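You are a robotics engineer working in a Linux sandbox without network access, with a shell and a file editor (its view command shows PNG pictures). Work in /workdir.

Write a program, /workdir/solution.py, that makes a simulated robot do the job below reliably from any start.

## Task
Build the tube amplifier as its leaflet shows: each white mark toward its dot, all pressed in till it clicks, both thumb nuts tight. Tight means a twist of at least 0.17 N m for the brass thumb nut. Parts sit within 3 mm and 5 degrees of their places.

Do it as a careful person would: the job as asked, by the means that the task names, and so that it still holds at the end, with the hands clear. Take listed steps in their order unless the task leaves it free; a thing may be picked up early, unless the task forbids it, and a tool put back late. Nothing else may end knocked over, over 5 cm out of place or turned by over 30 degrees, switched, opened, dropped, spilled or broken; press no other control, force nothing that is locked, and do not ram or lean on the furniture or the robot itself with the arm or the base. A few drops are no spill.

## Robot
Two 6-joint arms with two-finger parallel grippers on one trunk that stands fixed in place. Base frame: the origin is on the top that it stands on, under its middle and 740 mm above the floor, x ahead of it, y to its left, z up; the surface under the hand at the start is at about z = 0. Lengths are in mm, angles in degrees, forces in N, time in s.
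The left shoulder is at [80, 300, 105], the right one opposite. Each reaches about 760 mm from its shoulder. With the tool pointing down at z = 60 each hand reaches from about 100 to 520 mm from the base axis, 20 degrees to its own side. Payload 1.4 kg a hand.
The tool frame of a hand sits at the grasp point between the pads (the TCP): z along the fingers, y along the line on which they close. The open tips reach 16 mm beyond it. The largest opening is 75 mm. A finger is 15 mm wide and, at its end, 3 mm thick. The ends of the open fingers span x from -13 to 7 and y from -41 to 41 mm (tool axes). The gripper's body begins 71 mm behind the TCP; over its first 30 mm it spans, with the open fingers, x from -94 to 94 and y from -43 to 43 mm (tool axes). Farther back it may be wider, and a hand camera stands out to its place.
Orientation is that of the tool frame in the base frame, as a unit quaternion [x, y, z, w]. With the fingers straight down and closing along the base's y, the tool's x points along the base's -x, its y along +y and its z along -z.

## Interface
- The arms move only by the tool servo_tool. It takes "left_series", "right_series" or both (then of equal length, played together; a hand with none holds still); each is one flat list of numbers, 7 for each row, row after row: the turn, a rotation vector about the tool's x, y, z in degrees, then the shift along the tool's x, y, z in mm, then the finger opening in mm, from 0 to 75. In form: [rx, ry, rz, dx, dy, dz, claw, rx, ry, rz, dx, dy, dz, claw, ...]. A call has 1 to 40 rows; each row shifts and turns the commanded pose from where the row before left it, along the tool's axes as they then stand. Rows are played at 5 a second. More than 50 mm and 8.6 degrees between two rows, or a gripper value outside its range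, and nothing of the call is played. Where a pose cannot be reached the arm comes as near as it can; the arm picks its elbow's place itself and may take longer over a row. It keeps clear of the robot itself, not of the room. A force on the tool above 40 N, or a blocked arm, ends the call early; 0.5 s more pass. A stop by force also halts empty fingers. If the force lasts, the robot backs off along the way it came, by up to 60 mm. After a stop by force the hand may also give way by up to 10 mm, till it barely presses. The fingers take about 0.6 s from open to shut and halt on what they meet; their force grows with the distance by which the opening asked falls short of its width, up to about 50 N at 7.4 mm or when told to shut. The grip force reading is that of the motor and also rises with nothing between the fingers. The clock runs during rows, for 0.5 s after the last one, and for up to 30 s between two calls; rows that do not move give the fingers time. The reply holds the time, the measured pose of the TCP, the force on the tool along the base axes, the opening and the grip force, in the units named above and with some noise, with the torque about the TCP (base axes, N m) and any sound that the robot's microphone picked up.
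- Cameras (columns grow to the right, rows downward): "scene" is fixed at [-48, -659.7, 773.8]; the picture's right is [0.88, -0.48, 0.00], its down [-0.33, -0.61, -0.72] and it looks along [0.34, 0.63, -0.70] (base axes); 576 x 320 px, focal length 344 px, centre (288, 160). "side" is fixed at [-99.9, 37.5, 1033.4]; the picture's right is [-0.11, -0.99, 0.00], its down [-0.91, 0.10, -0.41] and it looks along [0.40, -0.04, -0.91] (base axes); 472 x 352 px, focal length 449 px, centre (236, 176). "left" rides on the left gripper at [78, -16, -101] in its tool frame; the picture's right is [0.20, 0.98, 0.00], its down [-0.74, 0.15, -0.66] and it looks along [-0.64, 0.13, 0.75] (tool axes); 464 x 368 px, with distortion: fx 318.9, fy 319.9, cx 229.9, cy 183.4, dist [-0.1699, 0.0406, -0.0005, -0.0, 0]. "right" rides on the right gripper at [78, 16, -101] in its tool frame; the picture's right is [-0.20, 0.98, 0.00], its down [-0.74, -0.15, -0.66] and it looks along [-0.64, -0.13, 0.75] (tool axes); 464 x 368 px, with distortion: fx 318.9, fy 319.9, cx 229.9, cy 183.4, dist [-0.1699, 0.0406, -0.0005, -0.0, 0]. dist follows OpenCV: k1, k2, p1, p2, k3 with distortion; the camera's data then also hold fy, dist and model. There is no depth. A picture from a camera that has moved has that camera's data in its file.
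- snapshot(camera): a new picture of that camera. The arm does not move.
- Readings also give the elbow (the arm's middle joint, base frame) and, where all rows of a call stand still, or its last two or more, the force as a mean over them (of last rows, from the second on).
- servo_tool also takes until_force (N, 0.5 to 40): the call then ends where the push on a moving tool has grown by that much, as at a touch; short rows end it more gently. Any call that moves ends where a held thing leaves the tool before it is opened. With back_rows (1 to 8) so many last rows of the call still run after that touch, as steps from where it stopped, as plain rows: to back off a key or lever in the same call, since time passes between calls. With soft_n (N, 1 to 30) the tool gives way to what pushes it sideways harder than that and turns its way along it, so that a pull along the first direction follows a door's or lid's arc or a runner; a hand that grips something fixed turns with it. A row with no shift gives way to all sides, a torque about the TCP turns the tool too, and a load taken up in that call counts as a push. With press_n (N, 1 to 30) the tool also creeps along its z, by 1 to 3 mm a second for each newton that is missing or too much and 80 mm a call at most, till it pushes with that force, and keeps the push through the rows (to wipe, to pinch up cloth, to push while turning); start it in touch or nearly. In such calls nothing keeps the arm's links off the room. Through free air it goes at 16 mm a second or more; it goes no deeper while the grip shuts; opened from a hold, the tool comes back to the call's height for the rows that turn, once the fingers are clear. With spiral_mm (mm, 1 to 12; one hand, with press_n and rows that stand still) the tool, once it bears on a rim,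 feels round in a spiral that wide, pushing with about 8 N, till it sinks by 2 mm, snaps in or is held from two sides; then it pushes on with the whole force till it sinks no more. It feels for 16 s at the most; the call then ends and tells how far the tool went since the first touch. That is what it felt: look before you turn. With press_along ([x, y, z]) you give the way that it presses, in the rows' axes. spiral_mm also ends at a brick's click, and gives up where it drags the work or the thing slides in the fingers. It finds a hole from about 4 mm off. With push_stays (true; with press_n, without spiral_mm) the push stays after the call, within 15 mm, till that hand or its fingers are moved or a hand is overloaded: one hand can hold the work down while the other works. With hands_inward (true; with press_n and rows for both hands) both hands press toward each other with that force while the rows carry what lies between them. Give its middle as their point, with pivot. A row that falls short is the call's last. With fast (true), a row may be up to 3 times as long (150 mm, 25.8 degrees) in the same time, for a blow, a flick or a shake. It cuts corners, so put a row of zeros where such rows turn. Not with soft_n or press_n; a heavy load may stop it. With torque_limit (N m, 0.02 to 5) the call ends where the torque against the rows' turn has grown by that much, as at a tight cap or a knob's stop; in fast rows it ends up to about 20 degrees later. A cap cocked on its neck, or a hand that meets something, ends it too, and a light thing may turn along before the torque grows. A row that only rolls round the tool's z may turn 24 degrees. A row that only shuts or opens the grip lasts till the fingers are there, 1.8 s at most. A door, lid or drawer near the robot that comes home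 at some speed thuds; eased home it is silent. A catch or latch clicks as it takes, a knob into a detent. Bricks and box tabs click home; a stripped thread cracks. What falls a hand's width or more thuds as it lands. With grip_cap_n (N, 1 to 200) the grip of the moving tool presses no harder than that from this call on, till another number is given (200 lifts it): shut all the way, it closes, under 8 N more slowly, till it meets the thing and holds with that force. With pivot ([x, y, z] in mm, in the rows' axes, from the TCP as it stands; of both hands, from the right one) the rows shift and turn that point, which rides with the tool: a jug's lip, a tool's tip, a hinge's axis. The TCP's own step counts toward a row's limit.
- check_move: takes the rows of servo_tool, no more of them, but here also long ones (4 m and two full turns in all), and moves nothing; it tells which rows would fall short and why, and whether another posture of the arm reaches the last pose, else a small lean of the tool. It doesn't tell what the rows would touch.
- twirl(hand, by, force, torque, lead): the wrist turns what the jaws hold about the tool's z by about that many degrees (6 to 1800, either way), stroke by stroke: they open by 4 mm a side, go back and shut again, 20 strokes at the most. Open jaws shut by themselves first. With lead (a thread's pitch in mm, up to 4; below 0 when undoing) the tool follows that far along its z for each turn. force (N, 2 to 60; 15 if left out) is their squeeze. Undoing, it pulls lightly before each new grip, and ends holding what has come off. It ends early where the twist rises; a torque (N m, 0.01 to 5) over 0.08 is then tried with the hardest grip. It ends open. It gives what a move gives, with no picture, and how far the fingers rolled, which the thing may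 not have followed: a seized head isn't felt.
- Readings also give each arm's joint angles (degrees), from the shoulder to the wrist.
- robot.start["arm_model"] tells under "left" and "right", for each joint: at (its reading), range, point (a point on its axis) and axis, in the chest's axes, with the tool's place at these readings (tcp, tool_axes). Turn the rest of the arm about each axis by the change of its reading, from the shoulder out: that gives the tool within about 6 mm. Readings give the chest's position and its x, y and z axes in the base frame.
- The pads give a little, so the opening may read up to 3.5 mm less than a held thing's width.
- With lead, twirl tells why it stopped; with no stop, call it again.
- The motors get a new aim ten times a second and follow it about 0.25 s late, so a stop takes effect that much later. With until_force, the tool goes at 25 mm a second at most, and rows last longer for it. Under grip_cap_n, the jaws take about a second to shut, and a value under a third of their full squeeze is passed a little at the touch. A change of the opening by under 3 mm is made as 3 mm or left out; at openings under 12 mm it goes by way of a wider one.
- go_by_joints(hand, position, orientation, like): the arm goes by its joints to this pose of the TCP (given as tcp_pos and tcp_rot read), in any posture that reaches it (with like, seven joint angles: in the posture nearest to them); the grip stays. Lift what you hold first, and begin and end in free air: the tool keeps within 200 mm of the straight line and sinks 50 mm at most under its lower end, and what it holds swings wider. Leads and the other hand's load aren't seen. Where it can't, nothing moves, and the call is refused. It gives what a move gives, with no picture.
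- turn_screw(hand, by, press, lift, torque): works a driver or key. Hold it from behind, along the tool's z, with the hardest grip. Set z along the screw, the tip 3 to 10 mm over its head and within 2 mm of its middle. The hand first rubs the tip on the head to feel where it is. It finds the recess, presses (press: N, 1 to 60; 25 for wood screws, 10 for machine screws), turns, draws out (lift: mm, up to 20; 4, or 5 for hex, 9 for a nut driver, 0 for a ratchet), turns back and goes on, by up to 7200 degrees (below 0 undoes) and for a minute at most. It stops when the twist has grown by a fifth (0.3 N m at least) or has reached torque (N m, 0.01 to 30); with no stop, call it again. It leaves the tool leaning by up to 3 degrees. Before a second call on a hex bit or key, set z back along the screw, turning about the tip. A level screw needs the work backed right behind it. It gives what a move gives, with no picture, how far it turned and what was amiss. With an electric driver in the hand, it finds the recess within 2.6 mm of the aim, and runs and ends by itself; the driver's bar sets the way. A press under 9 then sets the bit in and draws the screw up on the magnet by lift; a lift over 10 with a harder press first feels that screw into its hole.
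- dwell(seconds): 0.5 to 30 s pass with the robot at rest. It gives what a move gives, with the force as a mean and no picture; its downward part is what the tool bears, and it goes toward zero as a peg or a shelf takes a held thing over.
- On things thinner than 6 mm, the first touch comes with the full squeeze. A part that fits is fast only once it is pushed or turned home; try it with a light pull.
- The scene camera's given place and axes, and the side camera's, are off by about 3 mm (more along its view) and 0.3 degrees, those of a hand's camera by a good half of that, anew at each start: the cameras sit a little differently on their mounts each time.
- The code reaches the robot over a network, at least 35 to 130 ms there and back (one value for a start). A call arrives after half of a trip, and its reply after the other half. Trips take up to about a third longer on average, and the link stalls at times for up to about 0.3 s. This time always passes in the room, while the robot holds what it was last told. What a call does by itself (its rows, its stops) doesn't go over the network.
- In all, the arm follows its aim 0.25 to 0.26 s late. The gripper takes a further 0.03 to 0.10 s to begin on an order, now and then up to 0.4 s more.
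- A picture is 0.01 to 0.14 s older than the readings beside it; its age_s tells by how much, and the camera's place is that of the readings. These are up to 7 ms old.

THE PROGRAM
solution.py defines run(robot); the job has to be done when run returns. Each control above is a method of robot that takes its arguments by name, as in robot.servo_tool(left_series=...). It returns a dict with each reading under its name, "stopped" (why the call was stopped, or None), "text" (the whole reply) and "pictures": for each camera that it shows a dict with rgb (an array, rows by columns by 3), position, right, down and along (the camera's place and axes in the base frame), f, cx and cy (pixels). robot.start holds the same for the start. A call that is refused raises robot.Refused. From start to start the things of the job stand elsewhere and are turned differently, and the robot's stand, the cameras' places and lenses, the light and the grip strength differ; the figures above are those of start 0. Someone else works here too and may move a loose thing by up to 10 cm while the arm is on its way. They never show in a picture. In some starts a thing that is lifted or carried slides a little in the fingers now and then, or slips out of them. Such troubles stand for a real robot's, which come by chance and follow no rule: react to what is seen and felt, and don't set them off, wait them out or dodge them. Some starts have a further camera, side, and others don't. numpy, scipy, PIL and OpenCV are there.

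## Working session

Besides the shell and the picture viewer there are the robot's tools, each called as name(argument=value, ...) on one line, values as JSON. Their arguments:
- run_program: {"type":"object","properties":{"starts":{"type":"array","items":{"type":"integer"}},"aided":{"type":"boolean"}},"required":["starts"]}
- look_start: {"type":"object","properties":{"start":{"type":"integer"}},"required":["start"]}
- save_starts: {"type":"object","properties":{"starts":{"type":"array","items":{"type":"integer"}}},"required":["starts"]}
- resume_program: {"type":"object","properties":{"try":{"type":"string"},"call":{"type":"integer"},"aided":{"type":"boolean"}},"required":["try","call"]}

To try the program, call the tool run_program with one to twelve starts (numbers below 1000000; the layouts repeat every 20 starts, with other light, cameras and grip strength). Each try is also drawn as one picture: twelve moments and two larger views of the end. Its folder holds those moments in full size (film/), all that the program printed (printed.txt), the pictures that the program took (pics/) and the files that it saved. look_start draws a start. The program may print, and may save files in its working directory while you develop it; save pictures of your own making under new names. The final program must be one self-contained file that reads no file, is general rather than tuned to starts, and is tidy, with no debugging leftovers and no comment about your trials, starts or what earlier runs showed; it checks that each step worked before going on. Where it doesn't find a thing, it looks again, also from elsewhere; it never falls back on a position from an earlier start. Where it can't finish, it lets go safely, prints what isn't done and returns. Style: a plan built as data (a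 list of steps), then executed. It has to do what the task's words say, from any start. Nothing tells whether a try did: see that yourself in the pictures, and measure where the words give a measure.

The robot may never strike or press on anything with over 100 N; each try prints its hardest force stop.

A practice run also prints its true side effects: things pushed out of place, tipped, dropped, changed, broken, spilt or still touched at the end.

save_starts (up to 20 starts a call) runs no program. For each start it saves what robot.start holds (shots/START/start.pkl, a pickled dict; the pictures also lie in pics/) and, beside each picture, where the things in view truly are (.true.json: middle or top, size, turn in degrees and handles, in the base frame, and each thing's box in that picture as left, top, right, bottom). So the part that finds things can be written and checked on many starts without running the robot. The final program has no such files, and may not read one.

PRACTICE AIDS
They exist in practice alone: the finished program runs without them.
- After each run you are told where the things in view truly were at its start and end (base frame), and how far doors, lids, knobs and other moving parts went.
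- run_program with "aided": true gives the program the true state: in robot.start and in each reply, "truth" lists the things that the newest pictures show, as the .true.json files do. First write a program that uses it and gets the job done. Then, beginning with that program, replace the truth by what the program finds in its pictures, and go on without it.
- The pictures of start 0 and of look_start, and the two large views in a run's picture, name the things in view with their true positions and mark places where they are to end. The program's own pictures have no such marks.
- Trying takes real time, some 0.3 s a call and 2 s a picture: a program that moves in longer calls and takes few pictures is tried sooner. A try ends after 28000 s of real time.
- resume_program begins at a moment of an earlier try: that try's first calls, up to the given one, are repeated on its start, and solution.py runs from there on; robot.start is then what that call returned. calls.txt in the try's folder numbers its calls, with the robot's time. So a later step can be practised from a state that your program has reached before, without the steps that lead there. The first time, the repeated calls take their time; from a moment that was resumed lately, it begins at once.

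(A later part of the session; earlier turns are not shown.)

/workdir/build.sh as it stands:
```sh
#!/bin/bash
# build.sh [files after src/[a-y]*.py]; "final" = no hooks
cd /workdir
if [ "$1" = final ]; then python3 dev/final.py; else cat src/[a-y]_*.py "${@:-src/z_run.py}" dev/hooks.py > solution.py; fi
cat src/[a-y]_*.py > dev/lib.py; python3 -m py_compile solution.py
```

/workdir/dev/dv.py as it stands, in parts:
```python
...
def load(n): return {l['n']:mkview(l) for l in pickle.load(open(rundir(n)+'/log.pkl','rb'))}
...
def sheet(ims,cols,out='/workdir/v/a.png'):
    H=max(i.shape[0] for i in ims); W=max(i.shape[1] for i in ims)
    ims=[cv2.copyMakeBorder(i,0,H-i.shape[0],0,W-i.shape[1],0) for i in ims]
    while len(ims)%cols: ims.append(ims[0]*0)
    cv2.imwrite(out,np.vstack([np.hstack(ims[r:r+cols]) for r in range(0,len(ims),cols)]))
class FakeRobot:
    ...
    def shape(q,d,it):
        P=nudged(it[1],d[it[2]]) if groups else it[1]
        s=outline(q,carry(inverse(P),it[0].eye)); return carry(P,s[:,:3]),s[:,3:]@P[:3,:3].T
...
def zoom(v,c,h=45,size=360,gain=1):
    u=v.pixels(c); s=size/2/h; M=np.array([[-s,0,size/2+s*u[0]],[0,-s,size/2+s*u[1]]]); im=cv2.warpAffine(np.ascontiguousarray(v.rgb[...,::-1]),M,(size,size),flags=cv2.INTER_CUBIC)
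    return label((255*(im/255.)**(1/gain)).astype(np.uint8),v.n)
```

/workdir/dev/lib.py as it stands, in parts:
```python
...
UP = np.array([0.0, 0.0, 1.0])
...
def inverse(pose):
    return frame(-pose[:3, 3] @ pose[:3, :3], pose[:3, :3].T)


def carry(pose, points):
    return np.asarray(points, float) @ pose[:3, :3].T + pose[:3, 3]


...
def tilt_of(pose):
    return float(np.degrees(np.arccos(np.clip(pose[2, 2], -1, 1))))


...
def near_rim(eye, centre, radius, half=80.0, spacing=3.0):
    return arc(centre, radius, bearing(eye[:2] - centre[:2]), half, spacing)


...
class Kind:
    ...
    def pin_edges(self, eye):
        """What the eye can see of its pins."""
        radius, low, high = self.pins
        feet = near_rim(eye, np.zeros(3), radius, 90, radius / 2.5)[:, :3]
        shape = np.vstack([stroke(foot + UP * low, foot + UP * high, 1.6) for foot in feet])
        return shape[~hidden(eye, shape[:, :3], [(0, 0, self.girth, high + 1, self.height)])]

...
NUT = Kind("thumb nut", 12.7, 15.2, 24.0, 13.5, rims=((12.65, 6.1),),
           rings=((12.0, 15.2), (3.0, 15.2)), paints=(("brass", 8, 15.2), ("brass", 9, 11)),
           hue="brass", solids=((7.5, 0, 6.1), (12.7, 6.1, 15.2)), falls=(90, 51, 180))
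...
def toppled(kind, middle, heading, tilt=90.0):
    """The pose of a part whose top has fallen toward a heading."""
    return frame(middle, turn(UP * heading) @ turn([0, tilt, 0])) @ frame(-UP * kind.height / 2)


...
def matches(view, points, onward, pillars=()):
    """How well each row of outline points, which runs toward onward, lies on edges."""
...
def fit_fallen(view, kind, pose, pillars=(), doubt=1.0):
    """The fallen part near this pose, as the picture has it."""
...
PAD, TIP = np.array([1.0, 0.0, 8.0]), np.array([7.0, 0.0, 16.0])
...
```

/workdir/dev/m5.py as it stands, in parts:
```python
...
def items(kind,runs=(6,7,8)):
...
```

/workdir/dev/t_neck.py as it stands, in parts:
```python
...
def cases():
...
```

```bash
cd /workdir; cat src/j_nuts.py; cat dev/t_neck.py; cat dev/dv.py; cat dev/sub.py
```

```text
# ---------------------------------------------------------------- the thumb nuts

# The twists in N m at which a stroke ends, and to which a nut is then wound: 0.17 and a margin.
SNUG, TIGHT = 0.26, 0.31


def sweep(arm, hand):
    """The longest run of yaws, clockwise, for which an arm reaches the pose hand(yaw)."""
    runs = itertools.groupby(range(150, -151, -5), lambda yaw: arm.chain.reaches(hand(yaw), 3.0))
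    return max((list(run) for reached, run in runs if reached), key=len, default=[])


def turning_lean(arm, nut):
    """The least lean with which a hand can swing well round a nut at this pose."""
    def room(lean):
        return min(21, len(sweep(arm, lambda yaw: nut @ grasp_of(NUT, yaw, lean))))

    return max(range(28, 45, 4), key=room)


def swing(arm, hand, yaws, **options):
    """Swings the hand round the nut, keeping what its aim is off the first pose."""
    off = gap(arm.as_read(hand(yaws[0])), arm.aim)
    steps = np.linspace(yaws[0], yaws[-1], int(abs(yaws[0] - yaws[-1]) / 8.2) + 2)
    arm.play([nudged(arm.as_read(hand(yaw)), off) for yaw in steps[1:]], **options)


def wind(arm, hand, yaws, twist):
    """Turns the gripped nut slowly till it resists with this twist. Tells whether it did."""
    twists = [0.0]
    for yaw in np.arange(yaws[0], yaws[-1], -2.5):
        swing(arm, hand, [yaw, yaw - 2.5], rest=3)
        twists.append(arm.read("wrist_torque")[2])
        if np.mean(twists[-2:]) >= twist or len(twists) > 24 and max(twists) < 0.6 * twist:
            break
    say('  wound', round(twist, 2), np.array(twists) * 100)
    return np.mean(twists[-2:]) >= twist


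class Builder(Guard):
    """Screws the thumb nuts on, and gets out of trouble.

    The wrist can't stand over a post, so it swings round it.
    """

    def start_nut(self, arm, slot):
        """Sets the held nut on its stud and turns it, till a light pull finds it caught."""
        def hand(yaw, rise):
            spin = yaw - yaw_of(inverse(arm.hold))
            return post @ upright((x, y, BAR.height + rise), spin) @ inverse(arm.hold)

        post, x, y = self.on_chassis(*slot.place, POST_Z), 0, 0
        yaws = sweep(arm, lambda yaw: hand(yaw, 16))
        if len(yaws) < 8:
            raise Trouble("the %s hand has no room to turn the nut" % arm.name)
        self.travel(arm, hand(yaws[3], 25))
        for x, y, _ in TRIES:
            for rise in (16, 10):
                view = arm.look()
                self.sight_held(arm, view)
                end = sight_end(arm, view, post, [3, 3, 1, 0.3, 0.3, 0.5],
                                [Part(NUT, view.tool @ arm.hold).pillar])
                post = post if end is None else upright(end[:3, 3], yaw_of(post))
                arm.move(hand(yaws[0], rise), step=6)
                arm.settle(hand(yaws[0], rise), 1.0, 3)
            self.lower(arm, hand(yaws[0], 0) @ arm.hold, 5.0)
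            swing(arm, lambda yaw: hand(yaw, 6), yaws)
            if not arm.gives():
                arm.nudge(UP * -9, step=4)
                return
            arm.move(hand(yaws[-1], 16), step=4)
            swing(arm, lambda yaw: hand(yaw, 16), yaws[::-1])
        raise Trouble("the %s does not catch" % slot)

    def tighten(self, arm, nut, slot):
        """Turns a nut that has caught, stroke by stroke, till it is down and tight."""
        def hand(yaw):
            grasp = grasp_of(NUT, yaw, lean) @ frame((0, -arm.middle, 0))
            return upright(nut.place, yaw_of(self.chassis)) @ grasp

        lean = turning_lean(arm, upright(nut.place, yaw_of(self.chassis)))
        yaws, frictions, snug = sweep(arm, hand), [0.05], False
        if len(yaws) < 8:
            raise Trouble("the %s hand has no room to turn the nut" % arm.name)
        if np.linalg.norm(gap(arm.pose, hand(yaws[0]))[:3]) > 22:
            arm.claw = NUT.width + 16
            self.travel(arm, shifted(hand(yaws[len(yaws) // 2]), UP * 22))
            self.sight_part(arm.look(), nut, 8)
        for count in range(int(4000 / (yaws[0] - yaws[-1])) + 10):
            arm.fingers(NUT.width + 16, 2)
            now = yaw_of(arm.pose) - yaw_of(self.chassis)
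            back = np.linspace(now, yaws[0], int(abs(now - yaws[0]) / 7.5) + 2)
            arm.move(*map(hand, back), swing=8.3, rest=1)
            if count % 3 == 0 or snug:
                self.sight_part(arm.look(), nut, 5)
                say('  nut', count, gap(self.on_chassis(*slot.place, slot.seat), nut.pose)[:3], nut_truth(nut.place))
            arm.settle(hand(yaws[0]), 2.0, 2)
            arm.fingers(0, 3)
            if abs(arm.opening - NUT.width) > 3:
                if not self.sight_part(arm.look(), nut, 8):
                    self.miss(nut)
                raise Trouble("the fingers missed the %s" % slot)
            if snug:
                if wind(arm, hand, yaws, TIGHT + max(0.0, np.median(frictions))):
                    return
                snug = False
                continue
            try:
                swing(arm, hand, yaws, torque_limit=SNUG)
                frictions.append(arm.read("wrist_torque")[2])
            except Stopped:
                snug = True
                say('  stop', count, yaws[0] - yaw_of(arm.pose) + yaw_of(self.chassis))
        raise Trouble("the %s does not get tight" % slot)

    def fit_nut(self, slot):
        """Screws a nut on, and looks whether it has come down on the bar."""
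        home = self.on_chassis(*slot.place, slot.seat)
        arm = self.arm_at(home[:3, 3])
        if not self.part_in(slot):
            nut = self.fetch(slot, 20, turning_lean(arm, shifted(home, UP * 16))).part
            self.start_nut(arm, slot)
            nut.pose, nut.fitted = upright((arm.pose @ arm.hold)[:3, 3]), True
            arm.part = arm.hold = None
            save_state(self, 'caught')
        nut = self.part_in(slot)
        self.tighten(arm, nut, slot)
        arm.fingers(NUT.width + 16, 2)
        self.draw_back(arm, 25)
        view, post = arm.look(), self.on_chassis(*slot.place, POST_Z)
        self.sight_part(view, nut, 5)
        end = sight_end(arm, view, post, [3, 3, 1, 0.3, 0.3, 0.5], [nut.pillar])
        say('RESULT', slot, gap(home, nut.pose)[:3], gap(post if end is None else end, nut.pose)[:3] - UP * 5, nut_truth(nut.place))
        if gap(post if end is None else end, nut.pose)[2] > BAR.height + 3.5:
            raise Trouble("the %s has not come down on the bar" % slot)

    def release(self, arm):
        """Puts a held part back where it was; one that has gone into a slot stays there."""
        part, pose = arm.part, arm.pose @ arm.hold
        for slot in self.slots:
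            home = self.on_chassis(*slot.place, slot.seat)
            miss = gap(home, pose)
            depth = slot.rim + slot.over + 10 - miss[2]
            if slot.kind is not part.kind or np.linalg.norm(miss[:2]) > 6 or depth < 0:
                continue
            if part.kind is NUT and miss[2] < slot.rim + 2 and not arm.gives():
                arm.nudge(UP * -9, step=4)
                home = arm.pose @ arm.hold
            elif part.kind is NUT or miss[2] > slot.rim - 4:
                self.draw_back(arm, depth)
                break
            part.fitted = True
            return self.let_go(arm, home)
        return self.set_down(arm, part.pose)

    def recover(self):
        """Empties the hands and takes them up into free air."""
        self.shunned += [self.attempted] + [arm.pose for arm in self.arms.values()]
        for arm in self.arms.values():
            part = arm.part
            if part and not part.fills(arm.opening):
                pose, arm.part, arm.hold = arm.pose @ arm.hold, None, None
                if part in self.standing() and not part.fitted:
                    part.pose = pose
                    self.miss(part)
        for arm in self.arms.values():
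            if not arm.part and clearance(carry(arm.pose, hand_and_load(arm)), self.blocks()) < 15:
                arm.fingers(max(arm.opening + 12, arm.claw))
                self.draw_back(arm, 35)
        holding = [arm for arm in self.arms.values() if arm.part]
        if holding and holding[0].part.kind is BAR and holding[0].part.fitted:
            self.leave_bar(holding)
        elif holding and holding[0].part.kind is BAR:
            self.put_bar_back(holding[0].part, holding)
        elif holding:
            self.release(holding[0])

    def look_again(self):
        """Brings up to date what has turned out not to be where it was."""
        if self.doubted:
            self.follow_chassis()
            self.doubted = False
        self.gather()

    def withdraw(self):
        for arm in self.arms.values():
            self.park(arm)


from dv import *
# (start, first view, last view, middle xy, overturned?)
CASES=[(5000,229,238,(200.8,-189.8),1),(5000,316,338,(176,-85),1),(5001,174,183,(166,6),1),(5001,213,226,(273.5,60),1),(5002,119,124,(234,-210),1),(5002,136,153,(234,-210),1),(5002,217,258,(219,-64),1),(5002,161,168,(178,-202),1),(5002,136,172,(194,-248),1),
(5000,157,166,(252.3,-259),0),(5000,175,184,(202.8,-257),0),(5000,193,202,(213.8,-233),0),(5000,211,220,(206.6,-158),0),(5001,136,145,(192,-25),0),(5001,154,165,(192,-10),0),(5003,158,167,(234.5,-6),0),(5003,175,183,(230,0),0),(5003,277,295,(217.5,-31.7),0),(5002,30,109,(263,-255.5),0),(5001,30,105,(204.5,-259),0),(5003,30,105,(201.4,-267.4),0)]
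_V={}
def cases():
    for st,a,b,xy,over in CASES:
        V=_V.get(st) or _V.setdefault(st,load((50,st)))
        z=(60.2 if xy[0]>270 and abs(xy[1])<100 else 9)+7.6
        for n,v in V.items():
            if a<=n<=b and not v.notes['held']:
                p=Part(NUT,toppled(NUT,(*xy,z),0,180*over))
                if np.linalg.norm(v.eye-p.middle)<340 and share_in_view(v,Part(NUT.fallen,p.pose),())>.7: yield st,v,np.array([*xy,z]),over
import pickle, glob, sys, time
from lib import *
import lib; lib.say=lambda *a:None
np.set_printoptions(suppress=True,linewidth=220,precision=2)
PIC=dict(f=318.9,fy=319.9,cx=229.9,cy=183.4,dist=[-0.1699,0.0406,-0.0005,0,0],right=[1,0,0],down=[0,1,0],along=[0,0,1],position=[0,0,0])
def rundir(n): return sorted(glob.glob('/workdir/runs/%03d_start%s'%(n if isinstance(n,tuple) else (int(n),'*'))))[0]
def pk(n,f): return pickle.load(open(rundir(n)+'/'+f+'.pkl','rb'))
def mkview(l):
    v=View(dict(PIC,rgb=l['rgb'] if l['rgb'].ndim==3 else cv2.imdecode(l['rgb'],1)))
    for k in('n','hand','joints','opening','reading','mount','pose','truth','notes'): setattr(v,k,l[k])
    return v
def load(n): return {l['n']:mkview(l) for l in pickle.load(open(rundir(n)+'/log.pkl','rb'))}
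def big(v,s=2): return cv2.resize(np.ascontiguousarray(v.rgb[::-1,::-1,::-1]),None,fx=s,fy=s,interpolation=cv2.INTER_CUBIC)
def dots(im,px,col=(0,255,255),r=1):
    s=im.shape[1]/464
    for u in px: cv2.circle(im,(int(((463.5-u[0])*s-.5)*16),int(((367.5-u[1])*s-.5)*16)),int(16*r),col,-1,cv2.LINE_AA,4)
    return im
def label(im,t): cv2.putText(im,str(t),(3,14),0,.5,(0,255,255),1); return im
def sheet(ims,cols,out='/workdir/v/a.png'):
    H=max(i.shape[0] for i in ims); W=max(i.shape[1] for i in ims)
    ims=[cv2.copyMakeBorder(i,0,H-i.shape[0],0,W-i.shape[1],0) for i in ims]
    while len(ims)%cols: ims.append(ims[0]*0)
    cv2.imwrite(out,np.vstack([np.hstack(ims[r:r+cols]) for r in range(0,len(ims),cols)]))
class FakeRobot:
    Refused=KeyError
    def __init__(s,n=0): s.start=pickle.load(open(f'/workdir/shots/{n}/start.pkl','rb'))
def shape_fit(items, outline, p0, free=None, reaches=(4,3,2,1.5,1.5), pose_spread=None, prior=None, verbose=True):
    """items: list of [view, pose, group]; outline(p, eye) -> Nx6 in thing frame; p0 dict. pose_spread: 6 sigmas per group (None = fixed)."""
    from scipy.optimize import least_squares
    p=dict(p0); free=list(free or p0); groups=sorted({it[2] for it in items}) if pose_spread is not None else []
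    x=np.r_[[p[k] for k in free],np.zeros(6*len(groups))]; x0=x.copy()
    def unpack(x): return dict(p,**dict(zip(free,x))),{g:x[len(free)+6*i:len(free)+6*i+6] for i,g in enumerate(groups)}
    def shape(q,d,it):
        P=nudged(it[1],d[it[2]]) if groups else it[1]
        s=outline(q,carry(inverse(P),it[0].eye)); return carry(P,s[:,:3]),s[:,3:]@P[:3,:3].T
    for reach in reaches:
        q,d=unpack(x); obs=[]
        for it in items:
            v=it[0]; pts,tan=shape(q,d,it); seen=v.shows(v.pixels(pts))
            if len(it)>3: seen&=~hidden(v.eye,pts,it[3])
            f,nrm,st=v.edges(pts,tan,reach); obs.append((f,nrm,np.clip(st-.3,0,1)*seen,pts))
        def res(x,raw=False):
            q,d=unpack(x); out=[]
            for it,(f,nrm,w,p0_) in zip(items,obs):
                pts=shape(q,d,it)[0]
                if len(pts)!=len(f): pts=p0_
                m=((it[0].pixels(pts)-f)*nrm).sum(1); c=.25*reach; out.append(m if raw else np.sign(m)*c*np.sqrt(np.log1p((m/c)**2)*w))
            if raw: return out
            pr=[(x[i]-x0[i])/(prior or {}).get(k,5) for i,k in enumerate(free)]
            return np.concatenate(out+[np.array(pr)*.3]+[d[g]/pose_spread*.3 for g in groups])
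        r=least_squares(res,x,x_scale='jac',max_nfev=12); x=r.x
    q,d=unpack(x); raw=res(x,True); good=[(abs(m)<1)&(o[2]>.2) for m,o in zip(raw,obs)]
    cov=np.linalg.pinv(r.jac.T@r.jac)*.09
    if verbose: print({k:(round(float(q[k]),2),round(float(np.sqrt(cov[i,i])),2)) for i,k in enumerate(free)},'rms %.2f'%np.sqrt(np.mean(np.concatenate([m[g] for m,g in zip(raw,good)])**2)),'good %.2f'%(sum(g.sum() for g in good)/sum(len(g) for g in good)))
    return q,d,[shape(q,d,it)[0] for it in items],good
def crop(v,pts,good=None,size=300,pad=1.25,txt=None):
    px=v.pixels(pts); c=(px.min(0)+px.max(0))/2; h=max(12,(px.max(0)-px.min(0)).max()*pad/2); s=size/2/h
    M=np.array([[-s,0,size/2+s*c[0]],[0,-s,size/2+s*c[1]]]); im=cv2.warpAffine(np.ascontiguousarray(v.rgb[...,::-1]),M,(size,size),flags=cv2.INTER_CUBIC)
    for i,u in enumerate(px@M[:,:2].T+M[:,2]):
        if good is not False: cv2.circle(im,(int(u[0]*16),int(u[1]*16)),20,(0,255,0) if good is None or good[i] else (255,0,255),-1,cv2.LINE_AA,4)
    return label(im,v.n if txt is None else txt)
def N(c,r,n,mid=0,half=180):
    t=np.radians(mid+half*(2*(np.arange(n)+.5)/n-1)); x,y=np.cos(t),np.sin(t); return np.c_[c[0]+r*x,c[1]+r*y,c[2]+0*t,-y,x,0*t]
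def NR(e,c,r,n,half=80): return N(c,r,n,bearing(e[:2]-np.array(c[:2])),half)
def FR(e,c,r,n,half=80): return N(c,r,n,bearing(e[:2]-np.array(c[:2]))+180,half)
def L(a,b,n):
    a,b=np.array(a,float),np.array(b,float); return np.c_[a+(b-a)*((np.arange(n)+.5)/n)[:,None],np.tile((b-a)/np.linalg.norm(b-a),(n,1))]
def FL(e,c,r,lo,hi,n):
    c=np.array(c[:2],float); t=e[:2]-c; h=np.degrees(np.arccos(min(1,r/np.linalg.norm(t)))); S=[np.r_[c,0]+turn(UP*(bearing(t)+s*h))[:,0]*r for s in(-1,1)]
    return np.vstack([L(s+UP*lo,s+UP*hi,n) for s in S])
def chassis_views(run,ns=None,covered=()):
    V=load(run); C=pickle.load(open(rundir(run)+'/cal.pkl','rb'))[0]; out=[]
    for n,v in V.items():
        if ns and n not in ns: continue
        f=find_chassis(v) if n<28 else fit_outline(v,C,lambda e:chassis_outline(e,covered),[2,2,1.5,.4,.4,.5],(8,5,3,2),(),(DOTS,white_dots(v)))
        if f and f.count>50: out.append([v,f.pose,n])
    return out
NOM={TRANSFORMER:[(420,348,17),(420,-333,22)],CAPACITOR:[(420,273,3),(420,-408,8)],POWER_TUBE:[(420,198,-11),(420,-258,-6)],RECTIFIER:[(345,-258,27)],SMALL_TUBE:[(345,198,0),(345,273,0),(345,-333,0)],SHIELD:[(265,273,0),(265,198,0),(265,-333,0)],KNOB:[(265,348,-25),(265,-408,-20)],NUT:[(265,-258,0),(205,-258,0)]}
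def nominal(C): return [Part(k,C@upright([x-357,y+30,k.stands[0]-61],w)) for k,l in NOM.items() for x,y,w in l]
def survey(st,run=19):
    V=load((run,st)); B=Bench(FakeRobot(st)); C,E=pk((run,st),'cal2'); B.chassis=C
    for h,a in B.arms.items(): a.chain.errors=E[h]
    for v in V.values(): B.arms[v.hand].place(v)
    return B,V
KN={k.name:k for k in KINDS}
def held_view(v,size=420,pad=1.5,draw=True):
    k=KN[v.notes['held']]; f=fit_held(v,k,v.notes['hold']); return crop(v,carry(f.pose,k.outline(carry(inverse(f.pose),v.eye))[:,:3]),None if draw else False,size,pad)
def bench_at(v,st=2,_c={}):
    if st not in _c: _c[st]=Builder(FakeRobot(st),[])
    B=_c[st]; B.chassis=v.notes['chassis']; B.parts=[Part(KN[k],p,fitted=f) for k,p,f in v.notes['parts'] if k in KN]
    B.missed=[]
    for a in B.arms.values(): a.part=a.hold=None
    return B
def rel(v,slots):
    """held part and chassis from one picture -> offset of the part from its nearest slot"""
    B=bench_at(v); k=KN[v.notes['held']]; a=B.arms[v.hand]; a.part=Part(k,np.eye(4)); a.hold=v.notes['hold']
    f=fit_held(v,k,a.hold); S=B.sight_chassis(v); C=S@B.chassis
    s=min((s for s in slots if s.kind is k),key=lambda s:np.linalg.norm(carry(C,[*s.place,0])[:2]-f.place[:2]))
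    return s,gap(upright([*s.place,s.seat]),inverse(C)@f.pose),gap(upright([*s.place,s.seat]),inverse(C)@v.tool@a.hold),f.merit,gap(B.chassis,C)
def inhand(v):
    return mkview(dict(n=v.n,hand=v.hand,joints=v.joints,opening=v.opening,reading=v.reading,mount=v.mount,pose=v.mount.copy(),truth=None,notes=v.notes,rgb=v.rgb))
def seen_chassis(v):
    B=bench_at(v)
    if v.notes['held'] in KN: a=B.arms[v.hand]; a.part=Part(KN[v.notes['held']],np.eye(4)); a.hold=v.notes['hold']
    return B,B.sight_chassis(v)@B.chassis

def seated(kind,z,VV,SLOTS,cap=30,far=330):
    I=[]
    for v in VV:
        B=bench_at(v); C=None
        for s in SLOTS:
            if s.kind is not kind: continue
            P=B.chassis@upright([*s.place,z]); ps=[q for q in B.beneath(P) if q.fitted and q.kind is kind]
            if not ps: continue
            pil=B.pillars(ps[0])+([Part(KN[v.notes['held']],v.tool@v.notes['hold']).pillar] if v.notes['held'] else [])
            pts=carry(P,np.vstack([N((0,0,z_),kind.radius*.8,8) for z_ in(5,kind.height/2,kind.height)])[:,:3])
            if (v.shows(v.pixels(pts))&~hidden(v.eye,pts,pil)).mean()>.7 and np.linalg.norm(v.eye-P[:3,3])<far and abs(wrap(bearing(carry(inverse(P),v.eye))-180))<55:
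                B,C=seen_chassis(v)
                if not np.allclose(C,B.chassis): I.append([v,C@upright([*s.place,z]),s.place,pil])
    return I[::max(1,len(I)//cap)]
def zoom(v,c,h=45,size=360,gain=1):
    u=v.pixels(c); s=size/2/h; M=np.array([[-s,0,size/2+s*u[0]],[0,-s,size/2+s*u[1]]]); im=cv2.warpAffine(np.ascontiguousarray(v.rgb[...,::-1]),M,(size,size),flags=cv2.INTER_CUBIC)
    return label((255*(im/255.)**(1/gain)).astype(np.uint8),v.n)
def _path(f): return '/workdir/'+(f if '/' in f else 'src/%s.py'%f)
def sub(f,a,b):
    f=_path(f); s=open(f).read(); assert s.count(a)>=1,(f,a); open(f,'w').write(s.replace(a,b))
def cut(f,a,b,new):
    f=_path(f); s=open(f).read(); i=s.index(a); j=s.index(b,i) if b else len(s); open(f,'w').write(s[:i]+new+s[j:])
```

```bash
cd /workdir; cp -r src dev/src_ctx_0405; ./p <<'E'
sub('e_search','''    """How much a fallen part's pins, or the hole in its top, speak for its lying this way round."""
    eye = carry(inverse(pose), view.eye)
    pins = kind.pin_edges(eye) if kind.pins else []
    if len(pins) > 8:
        ends = (carry(pose, pins[None, :, :3] + step * pins[:, 3:]) for step in (0, 0.5))
        return (matches(view, *ends, pillars)[0] - 0.45) * len(pins) / 120
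''','''    """How much a fallen part's pins, neck or vent speak for its lying this way round."""
    def shown(shape):
        ends = (carry(pose, shape[None, :, :3] + step * shape[:, 3:]) for step in (0, 0.5))
        return matches(view, *ends, pillars)[0]

    eye = carry(inverse(pose), view.eye)
    pins = kind.pin_edges(eye) if kind.pins else []
    if len(pins) > 8:
        return (shown(pins) - 0.45) * len(pins) / 120
    for radius, _, root in kind.solids[:1]:
        if radius < kind.radius and tilt_of(pose) > 150:
            return (shown(near_rim(eye, UP * root, radius, 70, 2.0)) - 0.55) / 2
''')
E
./build.sh; cat dev/hooks.py | head -80; ./p <<'E'
from t_neck import *
import collections
G=collections.defaultdict(list)
for st,v,m,over in cases():
    u=fit_fallen(v,NUT,toppled(NUT,m,0,0)); o=fit_fallen(v,NUT,toppled(NUT,m,0,180))
    G[(st,tuple(m[:2]),over)].append('%d:%.2f'%(np.linalg.norm(v.eye-m),o.merit-u.merit))
for k,x in G.items(): print(k,' '.join(x))
E
```

```text
# ---- development only
import pickle as _pickle, sys as _sys, time as _time, os as _os
np.set_printoptions(suppress=True, linewidth=220, precision=1)
_LOG = []; _JOINTS = []
_OUT = [None]; _R = [None]
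def say(*a):
    if _OUT[0] is None: _OUT[0] = open('out.txt', 'w')
    print('[%d]' % _R[0].n, *a, file=_OUT[0], flush=True)
class _Robot:
    def __init__(s, r): s.r = r; s.start = r.start; s.Refused = r.Refused; s.n = 0; s.truth = r.start.get('truth'); s.calls = open('io.txt', 'w')
    def __getattr__(s, name):
        f = getattr(s.r, name)
        def call(**k):
            try: r = f(**k)
            except s.Refused as e: print('REFUSED', name, e, file=s.calls, flush=True); raise
            s.n += 1
            if r.get('truth'): s.truth = r['truth']
            hs = [h for h in HANDS if h + '_series' in k or k.get('hand') == h]
            extra = [l for l in r['text'].split('\n') if not l.startswith(('left_', 'right_', 'chest', 't:', 'taken', 'left joints', 'right joints'))]
            for h in hs if name != 'check_move' else []:
                print(s.n, r['t'], name[:5], h, len(k.get(h + '_series', [])) // 7, {a: (np.round(np.array(b, float), 2).tolist()) for a, b in k.items() if 'series' not in a and a != 'hand'}, r[h + '_tcp_pos'], 'F', r[h + '_contact_force'], 'M', r[h + '_wrist_torque'], 'g', r[h + '_opening'], r[h + '_finger_force'], *extra, file=s.calls, flush=True)
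            if not hs or name == 'check_move': print(s.n, name, k.get('camera', ''), *extra, file=s.calls, flush=True)
            return r
        return call
_look = Arm.look
def _look2(s):
    v = _look(s); v.n = _R[0].n
    b = _B[0]
    _LOG.append(dict(n=v.n, hand=v.hand, joints=v.joints, opening=v.opening, reading=v.reading, mount=v.mount, pose=v.pose.copy(), rgb=cv2.imencode('.png', v.rgb)[1], truth=_R[0].truth, notes=dict(chassis=b and b.chassis, hold=s.hold, held=s.part and s.part.kind.name, parts=b and [(p.kind.name, p.pose.copy(), p.fitted) for p in b.parts], where=_sys._getframe(1).f_code.co_name + '<' + _sys._getframe(2).f_code.co_name)))
    v.log = _LOG[-1]['notes']
    return v
Arm.look = _look2
_play = Link.play
def _play2(s, aims, rest=0, **o):
    try: _play(s, aims, rest, **o)
    finally:
        for a, poses in aims.items():
            _JOINTS.append((_R[0].n, a.name, [p.copy() for p in poses], a.aim.copy(), a.joints, a.reading, a.part and a.part.kind.name, _sys._getframe(3).f_code.co_name))
Link.play = _play2
_B = [None]; _init = Bench.__init__
def _init2(s, r): _B[0] = s; _init(s, r)
Bench.__init__ = _init2
def _state(b):
    ix = lambda p: p and b.parts.index(p)
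    return dict(bench={k: v for k, v in vars(b).items() if k not in ('link', 'arms', 'parts', 'missed', 'slots', 'layout', 'asides')}, racked=[dict(vars(p), kind=p.kind.name) for p in b.layout], parts=[dict(vars(p), kind=p.kind.name) for p in b.parts],
                arms={h: dict(aim=a.aim, claw=a.claw, lens=a.lens, hold=a.hold, more=dict(taken=a.taken, middle=a.middle, misplaced=a.misplaced), part=ix(a.part), errors=a.chain.errors) for h, a in b.arms.items()})
def save_state(b, tag=''):
    _os.makedirs('state', exist_ok=True); _pickle.dump(_state(b), open('state/%d.pkl' % _R[0].n, 'wb')); say('== state', tag)
PLAN = globals().get("PLAN")
def resumed(b):
    if _R[0].start['t'] == 0: return 0
    run_, call = open('/workdir/dev/resume.txt').read().split()[:2]; load_state(b, run_, int(call))
    if any(a.part for a in b.arms.values()): b.recover()
    first = next(i for i, s in enumerate(PLAN) if s.slot and not b.part_in(s.slot))
    return first - (first > 2 and PLAN[first - 1].slot.kind is NUT and 'again' in open('/workdir/dev/resume.txt').read())
def on_trouble(b):
    save_state(b, 'trouble'); _R[0].snapshot(camera='scene')
    for a in b.arms.values():
        if np.linalg.norm(a.pose[:3, 3] - a.rest) > 30: a.look()
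def load_state(b, run, call):
    import glob
    S = _pickle.load(open(glob.glob('/workdir/runs/%s/state/%d.pkl' % ('%03d_*' % run if isinstance(run, int) else run, call))[0], 'rb')); _R[0].n = call
    K = {k.name: k for k in globals().values() if isinstance(k, Kind)}
    vars(b).update(S['bench']); b.parts = [Part(**{k: v for k, v in dict(p, kind=K[p['kind']]).items() if k in Part.__dataclass_fields__}) for p in S['parts']]
    if 'racked' not in S: S['racked'] = [p for p in _pickle.load(open(sorted(glob.glob('/workdir/runs/%s/state/*.pkl' % run), key=lambda f: int(f.split('/')[-1][:-4]))[0], 'rb'))['parts'] if K[p['kind']].racked]
    b.layout = [Part(**dict(p, kind=K[p['kind']])) for p in S['racked']]
    for h, a in b.arms.items():
        d = S['arms'][h]; vars(a).update(d.get('more', {})); a.aim, a.claw, a.lens, a.hold, a.chain.errors = d['aim'], d['claw'], d['lens'], d['hold'], d['errors']; a.part = None if d['part'] is None else b.parts[d['part']]
        if 'misplaced' not in d['more']:
            n = np.array([78, -16 * a.side, -101]); e = a.lens[:3, 3] - n; a.chain.errors[15:18] += e; a.lens[:3, 3] = n; a.misplaced = e * [-1, 1, -1]
_run = run
def run(robot):
    t0 = _time.time(); r = _R[0] = _Robot(robot)
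    if 'left' not in r.start.get('pictures', {}) or 'right' not in r.start['pictures']:
        r.start = dict(r.start, pictures=_pickle.load(open('/workdir/shots/8/start.pkl', 'rb'))['pictures'])
    try: _run(r)
    except Exception:
        import traceback; say('CRASH', traceback.format_exc())
(5000, (np.float64(200.8), np.float64(-189.8)), 1) 240:0.20 244:0.44 174:0.38 148:0.10
(5000, (np.float64(176.0), np.float64(-85.0)), 1) 247:0.26 246:0.05 246:0.28 247:0.28 246:0.17 245:0.37 245:0.49 229:0.28 244:0.25 178:0.47 150:0.27
(5001, (np.float64(166.0), np.float64(6.0)), 1) 250:0.24 176:0.26 147:0.16
(5001, (np.float64(273.5), np.float64(60.0)), 1) 213:-0.18 235:0.12 236:0.20 236:0.10 236:0.25 236:0.27
(5002, (np.float64(234.0), np.float64(-210.0)), 1) 246:0.25 264:0.24 264:0.07 250:0.32 148:0.53 146:0.70 144:0.68 171:0.68 140:0.72
(5002, (np.float64(219.0), np.float64(-64.0)), 1) 256:0.35 277:0.36 173:0.54 139:0.52 139:0.37 257:0.35 276:0.49 172:0.44 172:0.41 259:0.42 278:0.42 171:0.74 171:0.76 259:0.38 278:0.38 156:0.32
(5002, (np.float64(178.0), np.float64(-202.0)), 1) 255:0.24 250:0.07
(5002, (np.float64(194.0), np.float64(-248.0)), 1) 240:0.39 241:0.21 127:0.45 124:0.65 122:0.59 153:0.77 126:0.66 267:0.45 265:0.60 154:0.56 151:0.76
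(5000, (np.float64(252.3), np.float64(-259.0)), 0) 255:-0.55 247:-0.47 177:-0.83 149:-0.99
(5000, (np.float64(202.8), np.float64(-257.0)), 0) 278:-0.46 176:-1.02 149:-1.08
(5000, (np.float64(213.8), np.float64(-233.0)), 0) 225:-0.52 255:-0.43 176:-0.48 146:-1.13
(5000, (np.float64(206.6), np.float64(-158.0)), 0) 237:-0.69 243:-0.52 176:-0.96 147:-0.99
(5001, (np.float64(192.0), np.float64(-25.0)), 0) 249:-0.50 272:-0.51 175:-0.73 149:-0.92
(5001, (np.float64(192.0), np.float64(-10.0)), 0) 256:-0.55 248:-0.50 178:-1.02 149:-1.06
(5003, (np.float64(234.5), np.float64(-6.0)), 0) 255:-0.53 279:-0.33 172:-1.05 140:-0.89
(5003, (np.float64(230.0), np.float64(0.0)), 0) 256:-0.52 275:-0.21 172:-0.85 140:-0.41
(5003, (np.float64(217.5), np.float64(-31.7)), 0) 262:-0.56 277:-0.48 181:-0.99 181:-0.98 177:-0.93 147:-0.91
(5002, (np.float64(263.0), np.float64(-255.5)), 0) 305:-0.38 270:-0.56 288:-0.38 166:-0.73
(5001, (np.float64(204.5), np.float64(-259.0)), 0) 258:-0.36 334:-0.11 168:-0.10
(5003, (np.float64(201.4), np.float64(-267.4)), 0) 260:-0.44 335:-0.04 170:-0.46
```

```bash
cd /workdir; d=$(ls -d runs/050_start5003*); grep -n -A45 "NOTE fallen" $d/out.txt | sed -n 1,10p | cut -c1-200; grep -n "NOTE\|TROUBLE\|RESULT" $d/out.txt | cut -c1-220 | tail -40; sed -n 234,245p $d/calls.txt | cut -c1-200; sed -n 1,3p $d/io.txt | cut -c1-300
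```

```text
122:[226] NOTE fallen thumb nut 3 [([211.0, -9.0, 17.0], -155, 89, 0.47), ([210.0, -8.0, 18.0], -155, 89, 1.24), ([211.0, -10.0, 15.0], 15, 112, -0.21), ([210.0, -8.0, 18.0], -155, 89, 1.23)]
123-[226] NOTE gathered thumb nut [223.3  -0.5  89.5] 0 [217.   -5.   18.2]
124-[226] == state fetch 5
125:[232] NOTE fallen thumb nut 3 [([210.0, -8.0, 18.0], -155, 89, 1.24), ([210.0, -8.0, 18.0], -155, 89, 1.28), ([209.0, -8.0, 16.0], 25, 92, 0.0), ([210.0, -8.0, 18.0], -155, 89, 1.22)]
126-[232] thumb nut right 11.7 yaw 25 -60 lean -56 [217.1  -5.   21.7]
127-[235]   seen 235 0.89
128-[237]   seen 237 0.81
129-[239]   at [ 1.4 -0.1  0.   0.  -0.  -3.5] [ 1.  -0.4  0.1 -0.  -0.  -0. ]
130-[242] == state picked
131-[243] TROUBLE fetch 5 stopped in row 1 (right hand): the held thing left the tool; the commanded pose is now the measured one
13:[57] NOTE survey 0 []
67:[133] RESULT held 133 1.0
68:[133] NOTE drop the left hand finds no free way
82:[155] RESULT held 155 0.85
83:[157] NOTE dropped [235.6  -7.4 119. ] 16
85:[163] NOTE gathered thumb nut [235.6  -7.1 119.9] 0 [234.5  -6.2   9.8]
93:[173] RESULT held 173 0.9
94:[174] NOTE drop stopped in row 11 (left hand): the held thing left the tool; the commanded pose is now the measured one
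96:[178] NOTE gathered thumb nut [236.1  -4.9 119.9] 0 [230.1   0.2   9.7]
104:[190] RESULT held 190 0.96
105:[190] NOTE drop the left hand finds no free way
119:[212] RESULT held 212 0.93
120:[214] NOTE dropped [223.   -0.2  89.9] 15
122:[226] NOTE fallen thumb nut 3 [([211.0, -9.0, 17.0], -155, 89, 0.47), ([210.0, -8.0, 18.0], -155, 89, 1.24), ([211.0, -10.0, 15.0], 15, 112, -0.21), ([210.0, -8.0, 18.0], -155, 89, 1.23)]
123:[226] NOTE gathered thumb nut [223.3  -0.5  89.5] 0 [217.   -5.   18.2]
125:[232] NOTE fallen thumb nut 3 [([210.0, -8.0, 18.0], -155, 89, 1.24), ([210.0, -8.0, 18.0], -155, 89, 1.28), ([209.0, -8.0, 16.0], 25, 92, 0.0), ([210.0, -8.0, 18.0], -155, 89, 1.22)]
131:[243] TROUBLE fetch 5 stopped in row 1 (right hand): the held thing left the tool; the commanded pose is now the measured one
134:[258] NOTE fallen thumb nut 3 [([189.0, 11.0, 18.0], -144, 89, 0.43), ([190.0, 12.0, 17.0], -144, 89, 1.17), ([189.0, 11.0, 18.0], 36, 91, 0.0), ([190.0, 12.0, 18.0], -143, 89, 1.15)]
135:[258] NOTE gathered thumb nut [219.5  -7.5  42.6] 0 [196.6  16.7  17.3]
137:[264] NOTE fallen thumb nut 3 [([190.0, 12.0, 17.0], -144, 89, 1.17), ([190.0, 13.0, 17.0], -143, 89, 1.21), ([190.0, 12.0, 17.0], 36, 91, 0.0), ([190.0, 13.0, 17.0], -143, 89, 1.26)]
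143:[276] TROUBLE fetch 5 stopped in row 5 (right hand): the held thing left the tool; the commanded pose is now the measured one
146:[282] NOTE gathered thumb nut [217.  -47.7  76.1] 0 [217.5 -31.7   9.8]
149:[284] TROUBLE fetch 5 left hand out of reach, approached as far as the arm can: row 21 (row 21: the arm would meet the robot's body; short by 20.0 mm and 3.0 degrees)
153:[287] TROUBLE fetch 5 left hand out of reach, approached as far as the arm can: row 1 (row 1: the arm would meet the robot's body; short by 14.0 mm and 5.0 degrees)
155:[289] RESULT failed 5
163:[301] RESULT held 301 0.97
234 463.8 s servo_tool
235 463.9 s snapshot
236 465.5 s servo_tool
237 465.5 s snapshot
238 466.9 s servo_tool
239 467.7 s servo_tool
240 469.3 s servo_tool
241 470.6 s servo_tool
242 470.7 s snapshot
243 478.3 s servo_tool
244 478.4 s snapshot
245 478.4 s snapshot
1 2.6 servo left 10 {} [261.4, 299.8, 209.6] F [1.1, 0.8, 0.2] M [-0.07, 0.02, -0.07] g 74.9 0.2
2 5.2 servo right 10 {} [261.9, -300.2, 210.0] F [2.2, -0.1, 1.7] M [0.01, -0.03, -0.02] g 74.9 0.1
3 8.5 servo left 14 {} [244.8, 51.4, 220.8] F [-0.3, 1.1, -1.1] M [-0.05, 0.03, -0.04] g 74.9 0.0
```

```bash
cd /workdir; d=$(ls -d runs/050_start5003*); awk '($1>=238&&$1<=243)||($1>=268&&$1<=276)||($1>=283&&$1<=288)' $d/io.txt | cut -c1-260; sed -n 136,156p $d/out.txt | cut -c1-200;  ./p <<'E'
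V=load((50,5003)); print([n for n in V if 230<n<290])
ims=[]
for n in (237,242,245,269,274,275):
    if n in V:
        v=V[n]; ims.append(zoom(v,carry(v.tool,PAD),70,400))
sheet(ims,3)
E
```

```text
238 466.9 servo right 4 {} [210.1, -11.6, 30.7] F [0.4, 0.2, 1.7] M [-0.06, 0.04, 0.02] g 48.6 0.0
239 467.7 servo right 1 {} [209.5, -11.4, 29.6] F [1.3, -1.3, -1.9] M [0.05, -0.01, 0.09] g 48.6 0.1
240 469.3 servo right 4 {} [209.9, -11.9, 29.5] F [-0.1, -0.8, 0.7] M [-0.02, 0.0, -0.02] g 23.1 59.9
241 470.6 servo right 4 {} [209.7, -14.8, 44.5] F [-0.5, 0.0, -3.0] M [0.1, -0.04, -0.03] g 24.1 0.3
242 snapshot right
243 478.3 servo right 29 {} [210.5, -12.9, 50.5] F [-0.1, 0.2, 0.2] M [0.01, -0.02, 0.02] g 0.0 42.2 stopped in row 1 (right hand): the held thing left the tool; the commanded pose is now the measured one
268 570.8 servo right 5 {} [186.5, 6.0, 48.6] F [-0.7, -4.9, 0.0] M [0.03, -0.03, 0.04] g 47.9 0.2
269 snapshot right
270 572.1 servo right 3 {} [188.1, 9.2, 30.9] F [0.4, 0.3, 0.7] M [-0.06, -0.01, 0.01] g 47.9 0.1
271 572.8 servo right 1 {} [187.9, 9.4, 30.7] F [0.3, 0.3, 1.1] M [-0.02, 0.01, 0.0] g 47.9 0.0
272 573.6 servo right 1 {} [189.0, 9.2, 29.0] F [0.2, -0.6, -0.4] M [0.0, 0.02, 0.02] g 47.9 0.0
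273 575.2 servo right 4 {} [189.1, 9.1, 28.9] F [0.5, 0.3, 0.0] M [0.02, -0.01, 0.03] g 23.1 59.7
274 576.5 servo right 4 {} [188.6, 8.8, 44.4] F [-0.2, 0.1, -1.2] M [0.0, -0.02, -0.03] g 23.1 60.2
275 snapshot right
276 584.1 servo right 30 {} [209.1, -55.2, 84.3] F [-1.3, -0.1, -2.3] M [0.06, -0.08, -0.1] g 0.0 45.7 stopped in row 5 (right hand): the held thing left the tool; the commanded pose is now the measured one
283 602.5 servo right 16 {} [258.2, -300.6, 208.3] F [-0.3, 0.1, -0.8] M [-0.03, 0.01, -0.02] g 74.9 0.0
284 610.9 servo left 22 {} [160.6, -31.0, 95.2] F [-0.8, -0.1, -0.2] M [-0.01, 0.04, -0.02] g 47.9 0.1 left hand out of reach, approached as far as the arm can: row 21 (row 21: the arm would meet the robot's body; short by 20.0 mm and 3.0 degrees)
285 snapshot scene
286 snapshot left
287 617.3 servo left 3 {} [160.5, -30.9, 95.1] F [0.4, 0.3, 0.4] M [0.03, 0.0, -0.01] g 47.9 0.0 left hand out of reach, approached as far as the arm can: row 1 (row 1: the arm would meet the robot's body; short by 14.0 mm and 5.0 degrees)
288 snapshot scene
[258] == state fetch 5
[264] NOTE fallen thumb nut 3 [([190.0, 12.0, 17.0], -144, 89, 1.17), ([190.0, 13.0, 17.0], -143, 89, 1.21), ([190.0, 12.0, 17.0], 36, 91, 0.0), ([190.0, 13.0, 17.0], -143, 89, 1.26)]
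[264] thumb nut right 11.9 yaw 37 -60 lean -56 [196.5  17.4  21.7]
[267]   seen 267 0.9
[269]   seen 269 0.83
[272]   at [-0.2  0.9  0.  -0.   0.  -1.8] [ 0.7 -0.5 -0.5 -0.2 -0.  -0.3]
[275] == state picked
[276] TROUBLE fetch 5 stopped in row 5 (right hand): the held thing left the tool; the commanded pose is now the measured one
[276] == state trouble
[282]   stock thumb nut [([217.0, -32.0, 17.0], 0, 0.89)]
[282] NOTE gathered thumb nut [217.  -47.7  76.1] 0 [217.5 -31.7   9.8]
[282] == state fetch 5
[282] thumb nut left 35.0 yaw -30 30 lean 44 [217.5 -31.7   9.8]
[284] TROUBLE fetch 5 left hand out of reach, approached as far as the arm can: row 21 (row 21: the arm would meet the robot's body; short by 20.0 mm and 3.0 degrees)
[284] == state trouble
[286] == state fetch 5
[286] thumb nut left 37.9 yaw -20 20 lean 36 [217.5 -31.7   9.8]
[287] TROUBLE fetch 5 left hand out of reach, approached as far as the arm can: row 1 (row 1: the arm would meet the robot's body; short by 14.0 mm and 5.0 degrees)
[287] == state trouble
[289] RESULT failed 5
[289] == state fetch 6
[232, 235, 237, 242, 245, 250, 252, 254, 256, 258, 260, 262, 264, 267, 269, 275, 278, 280, 282, 286, 289]
```

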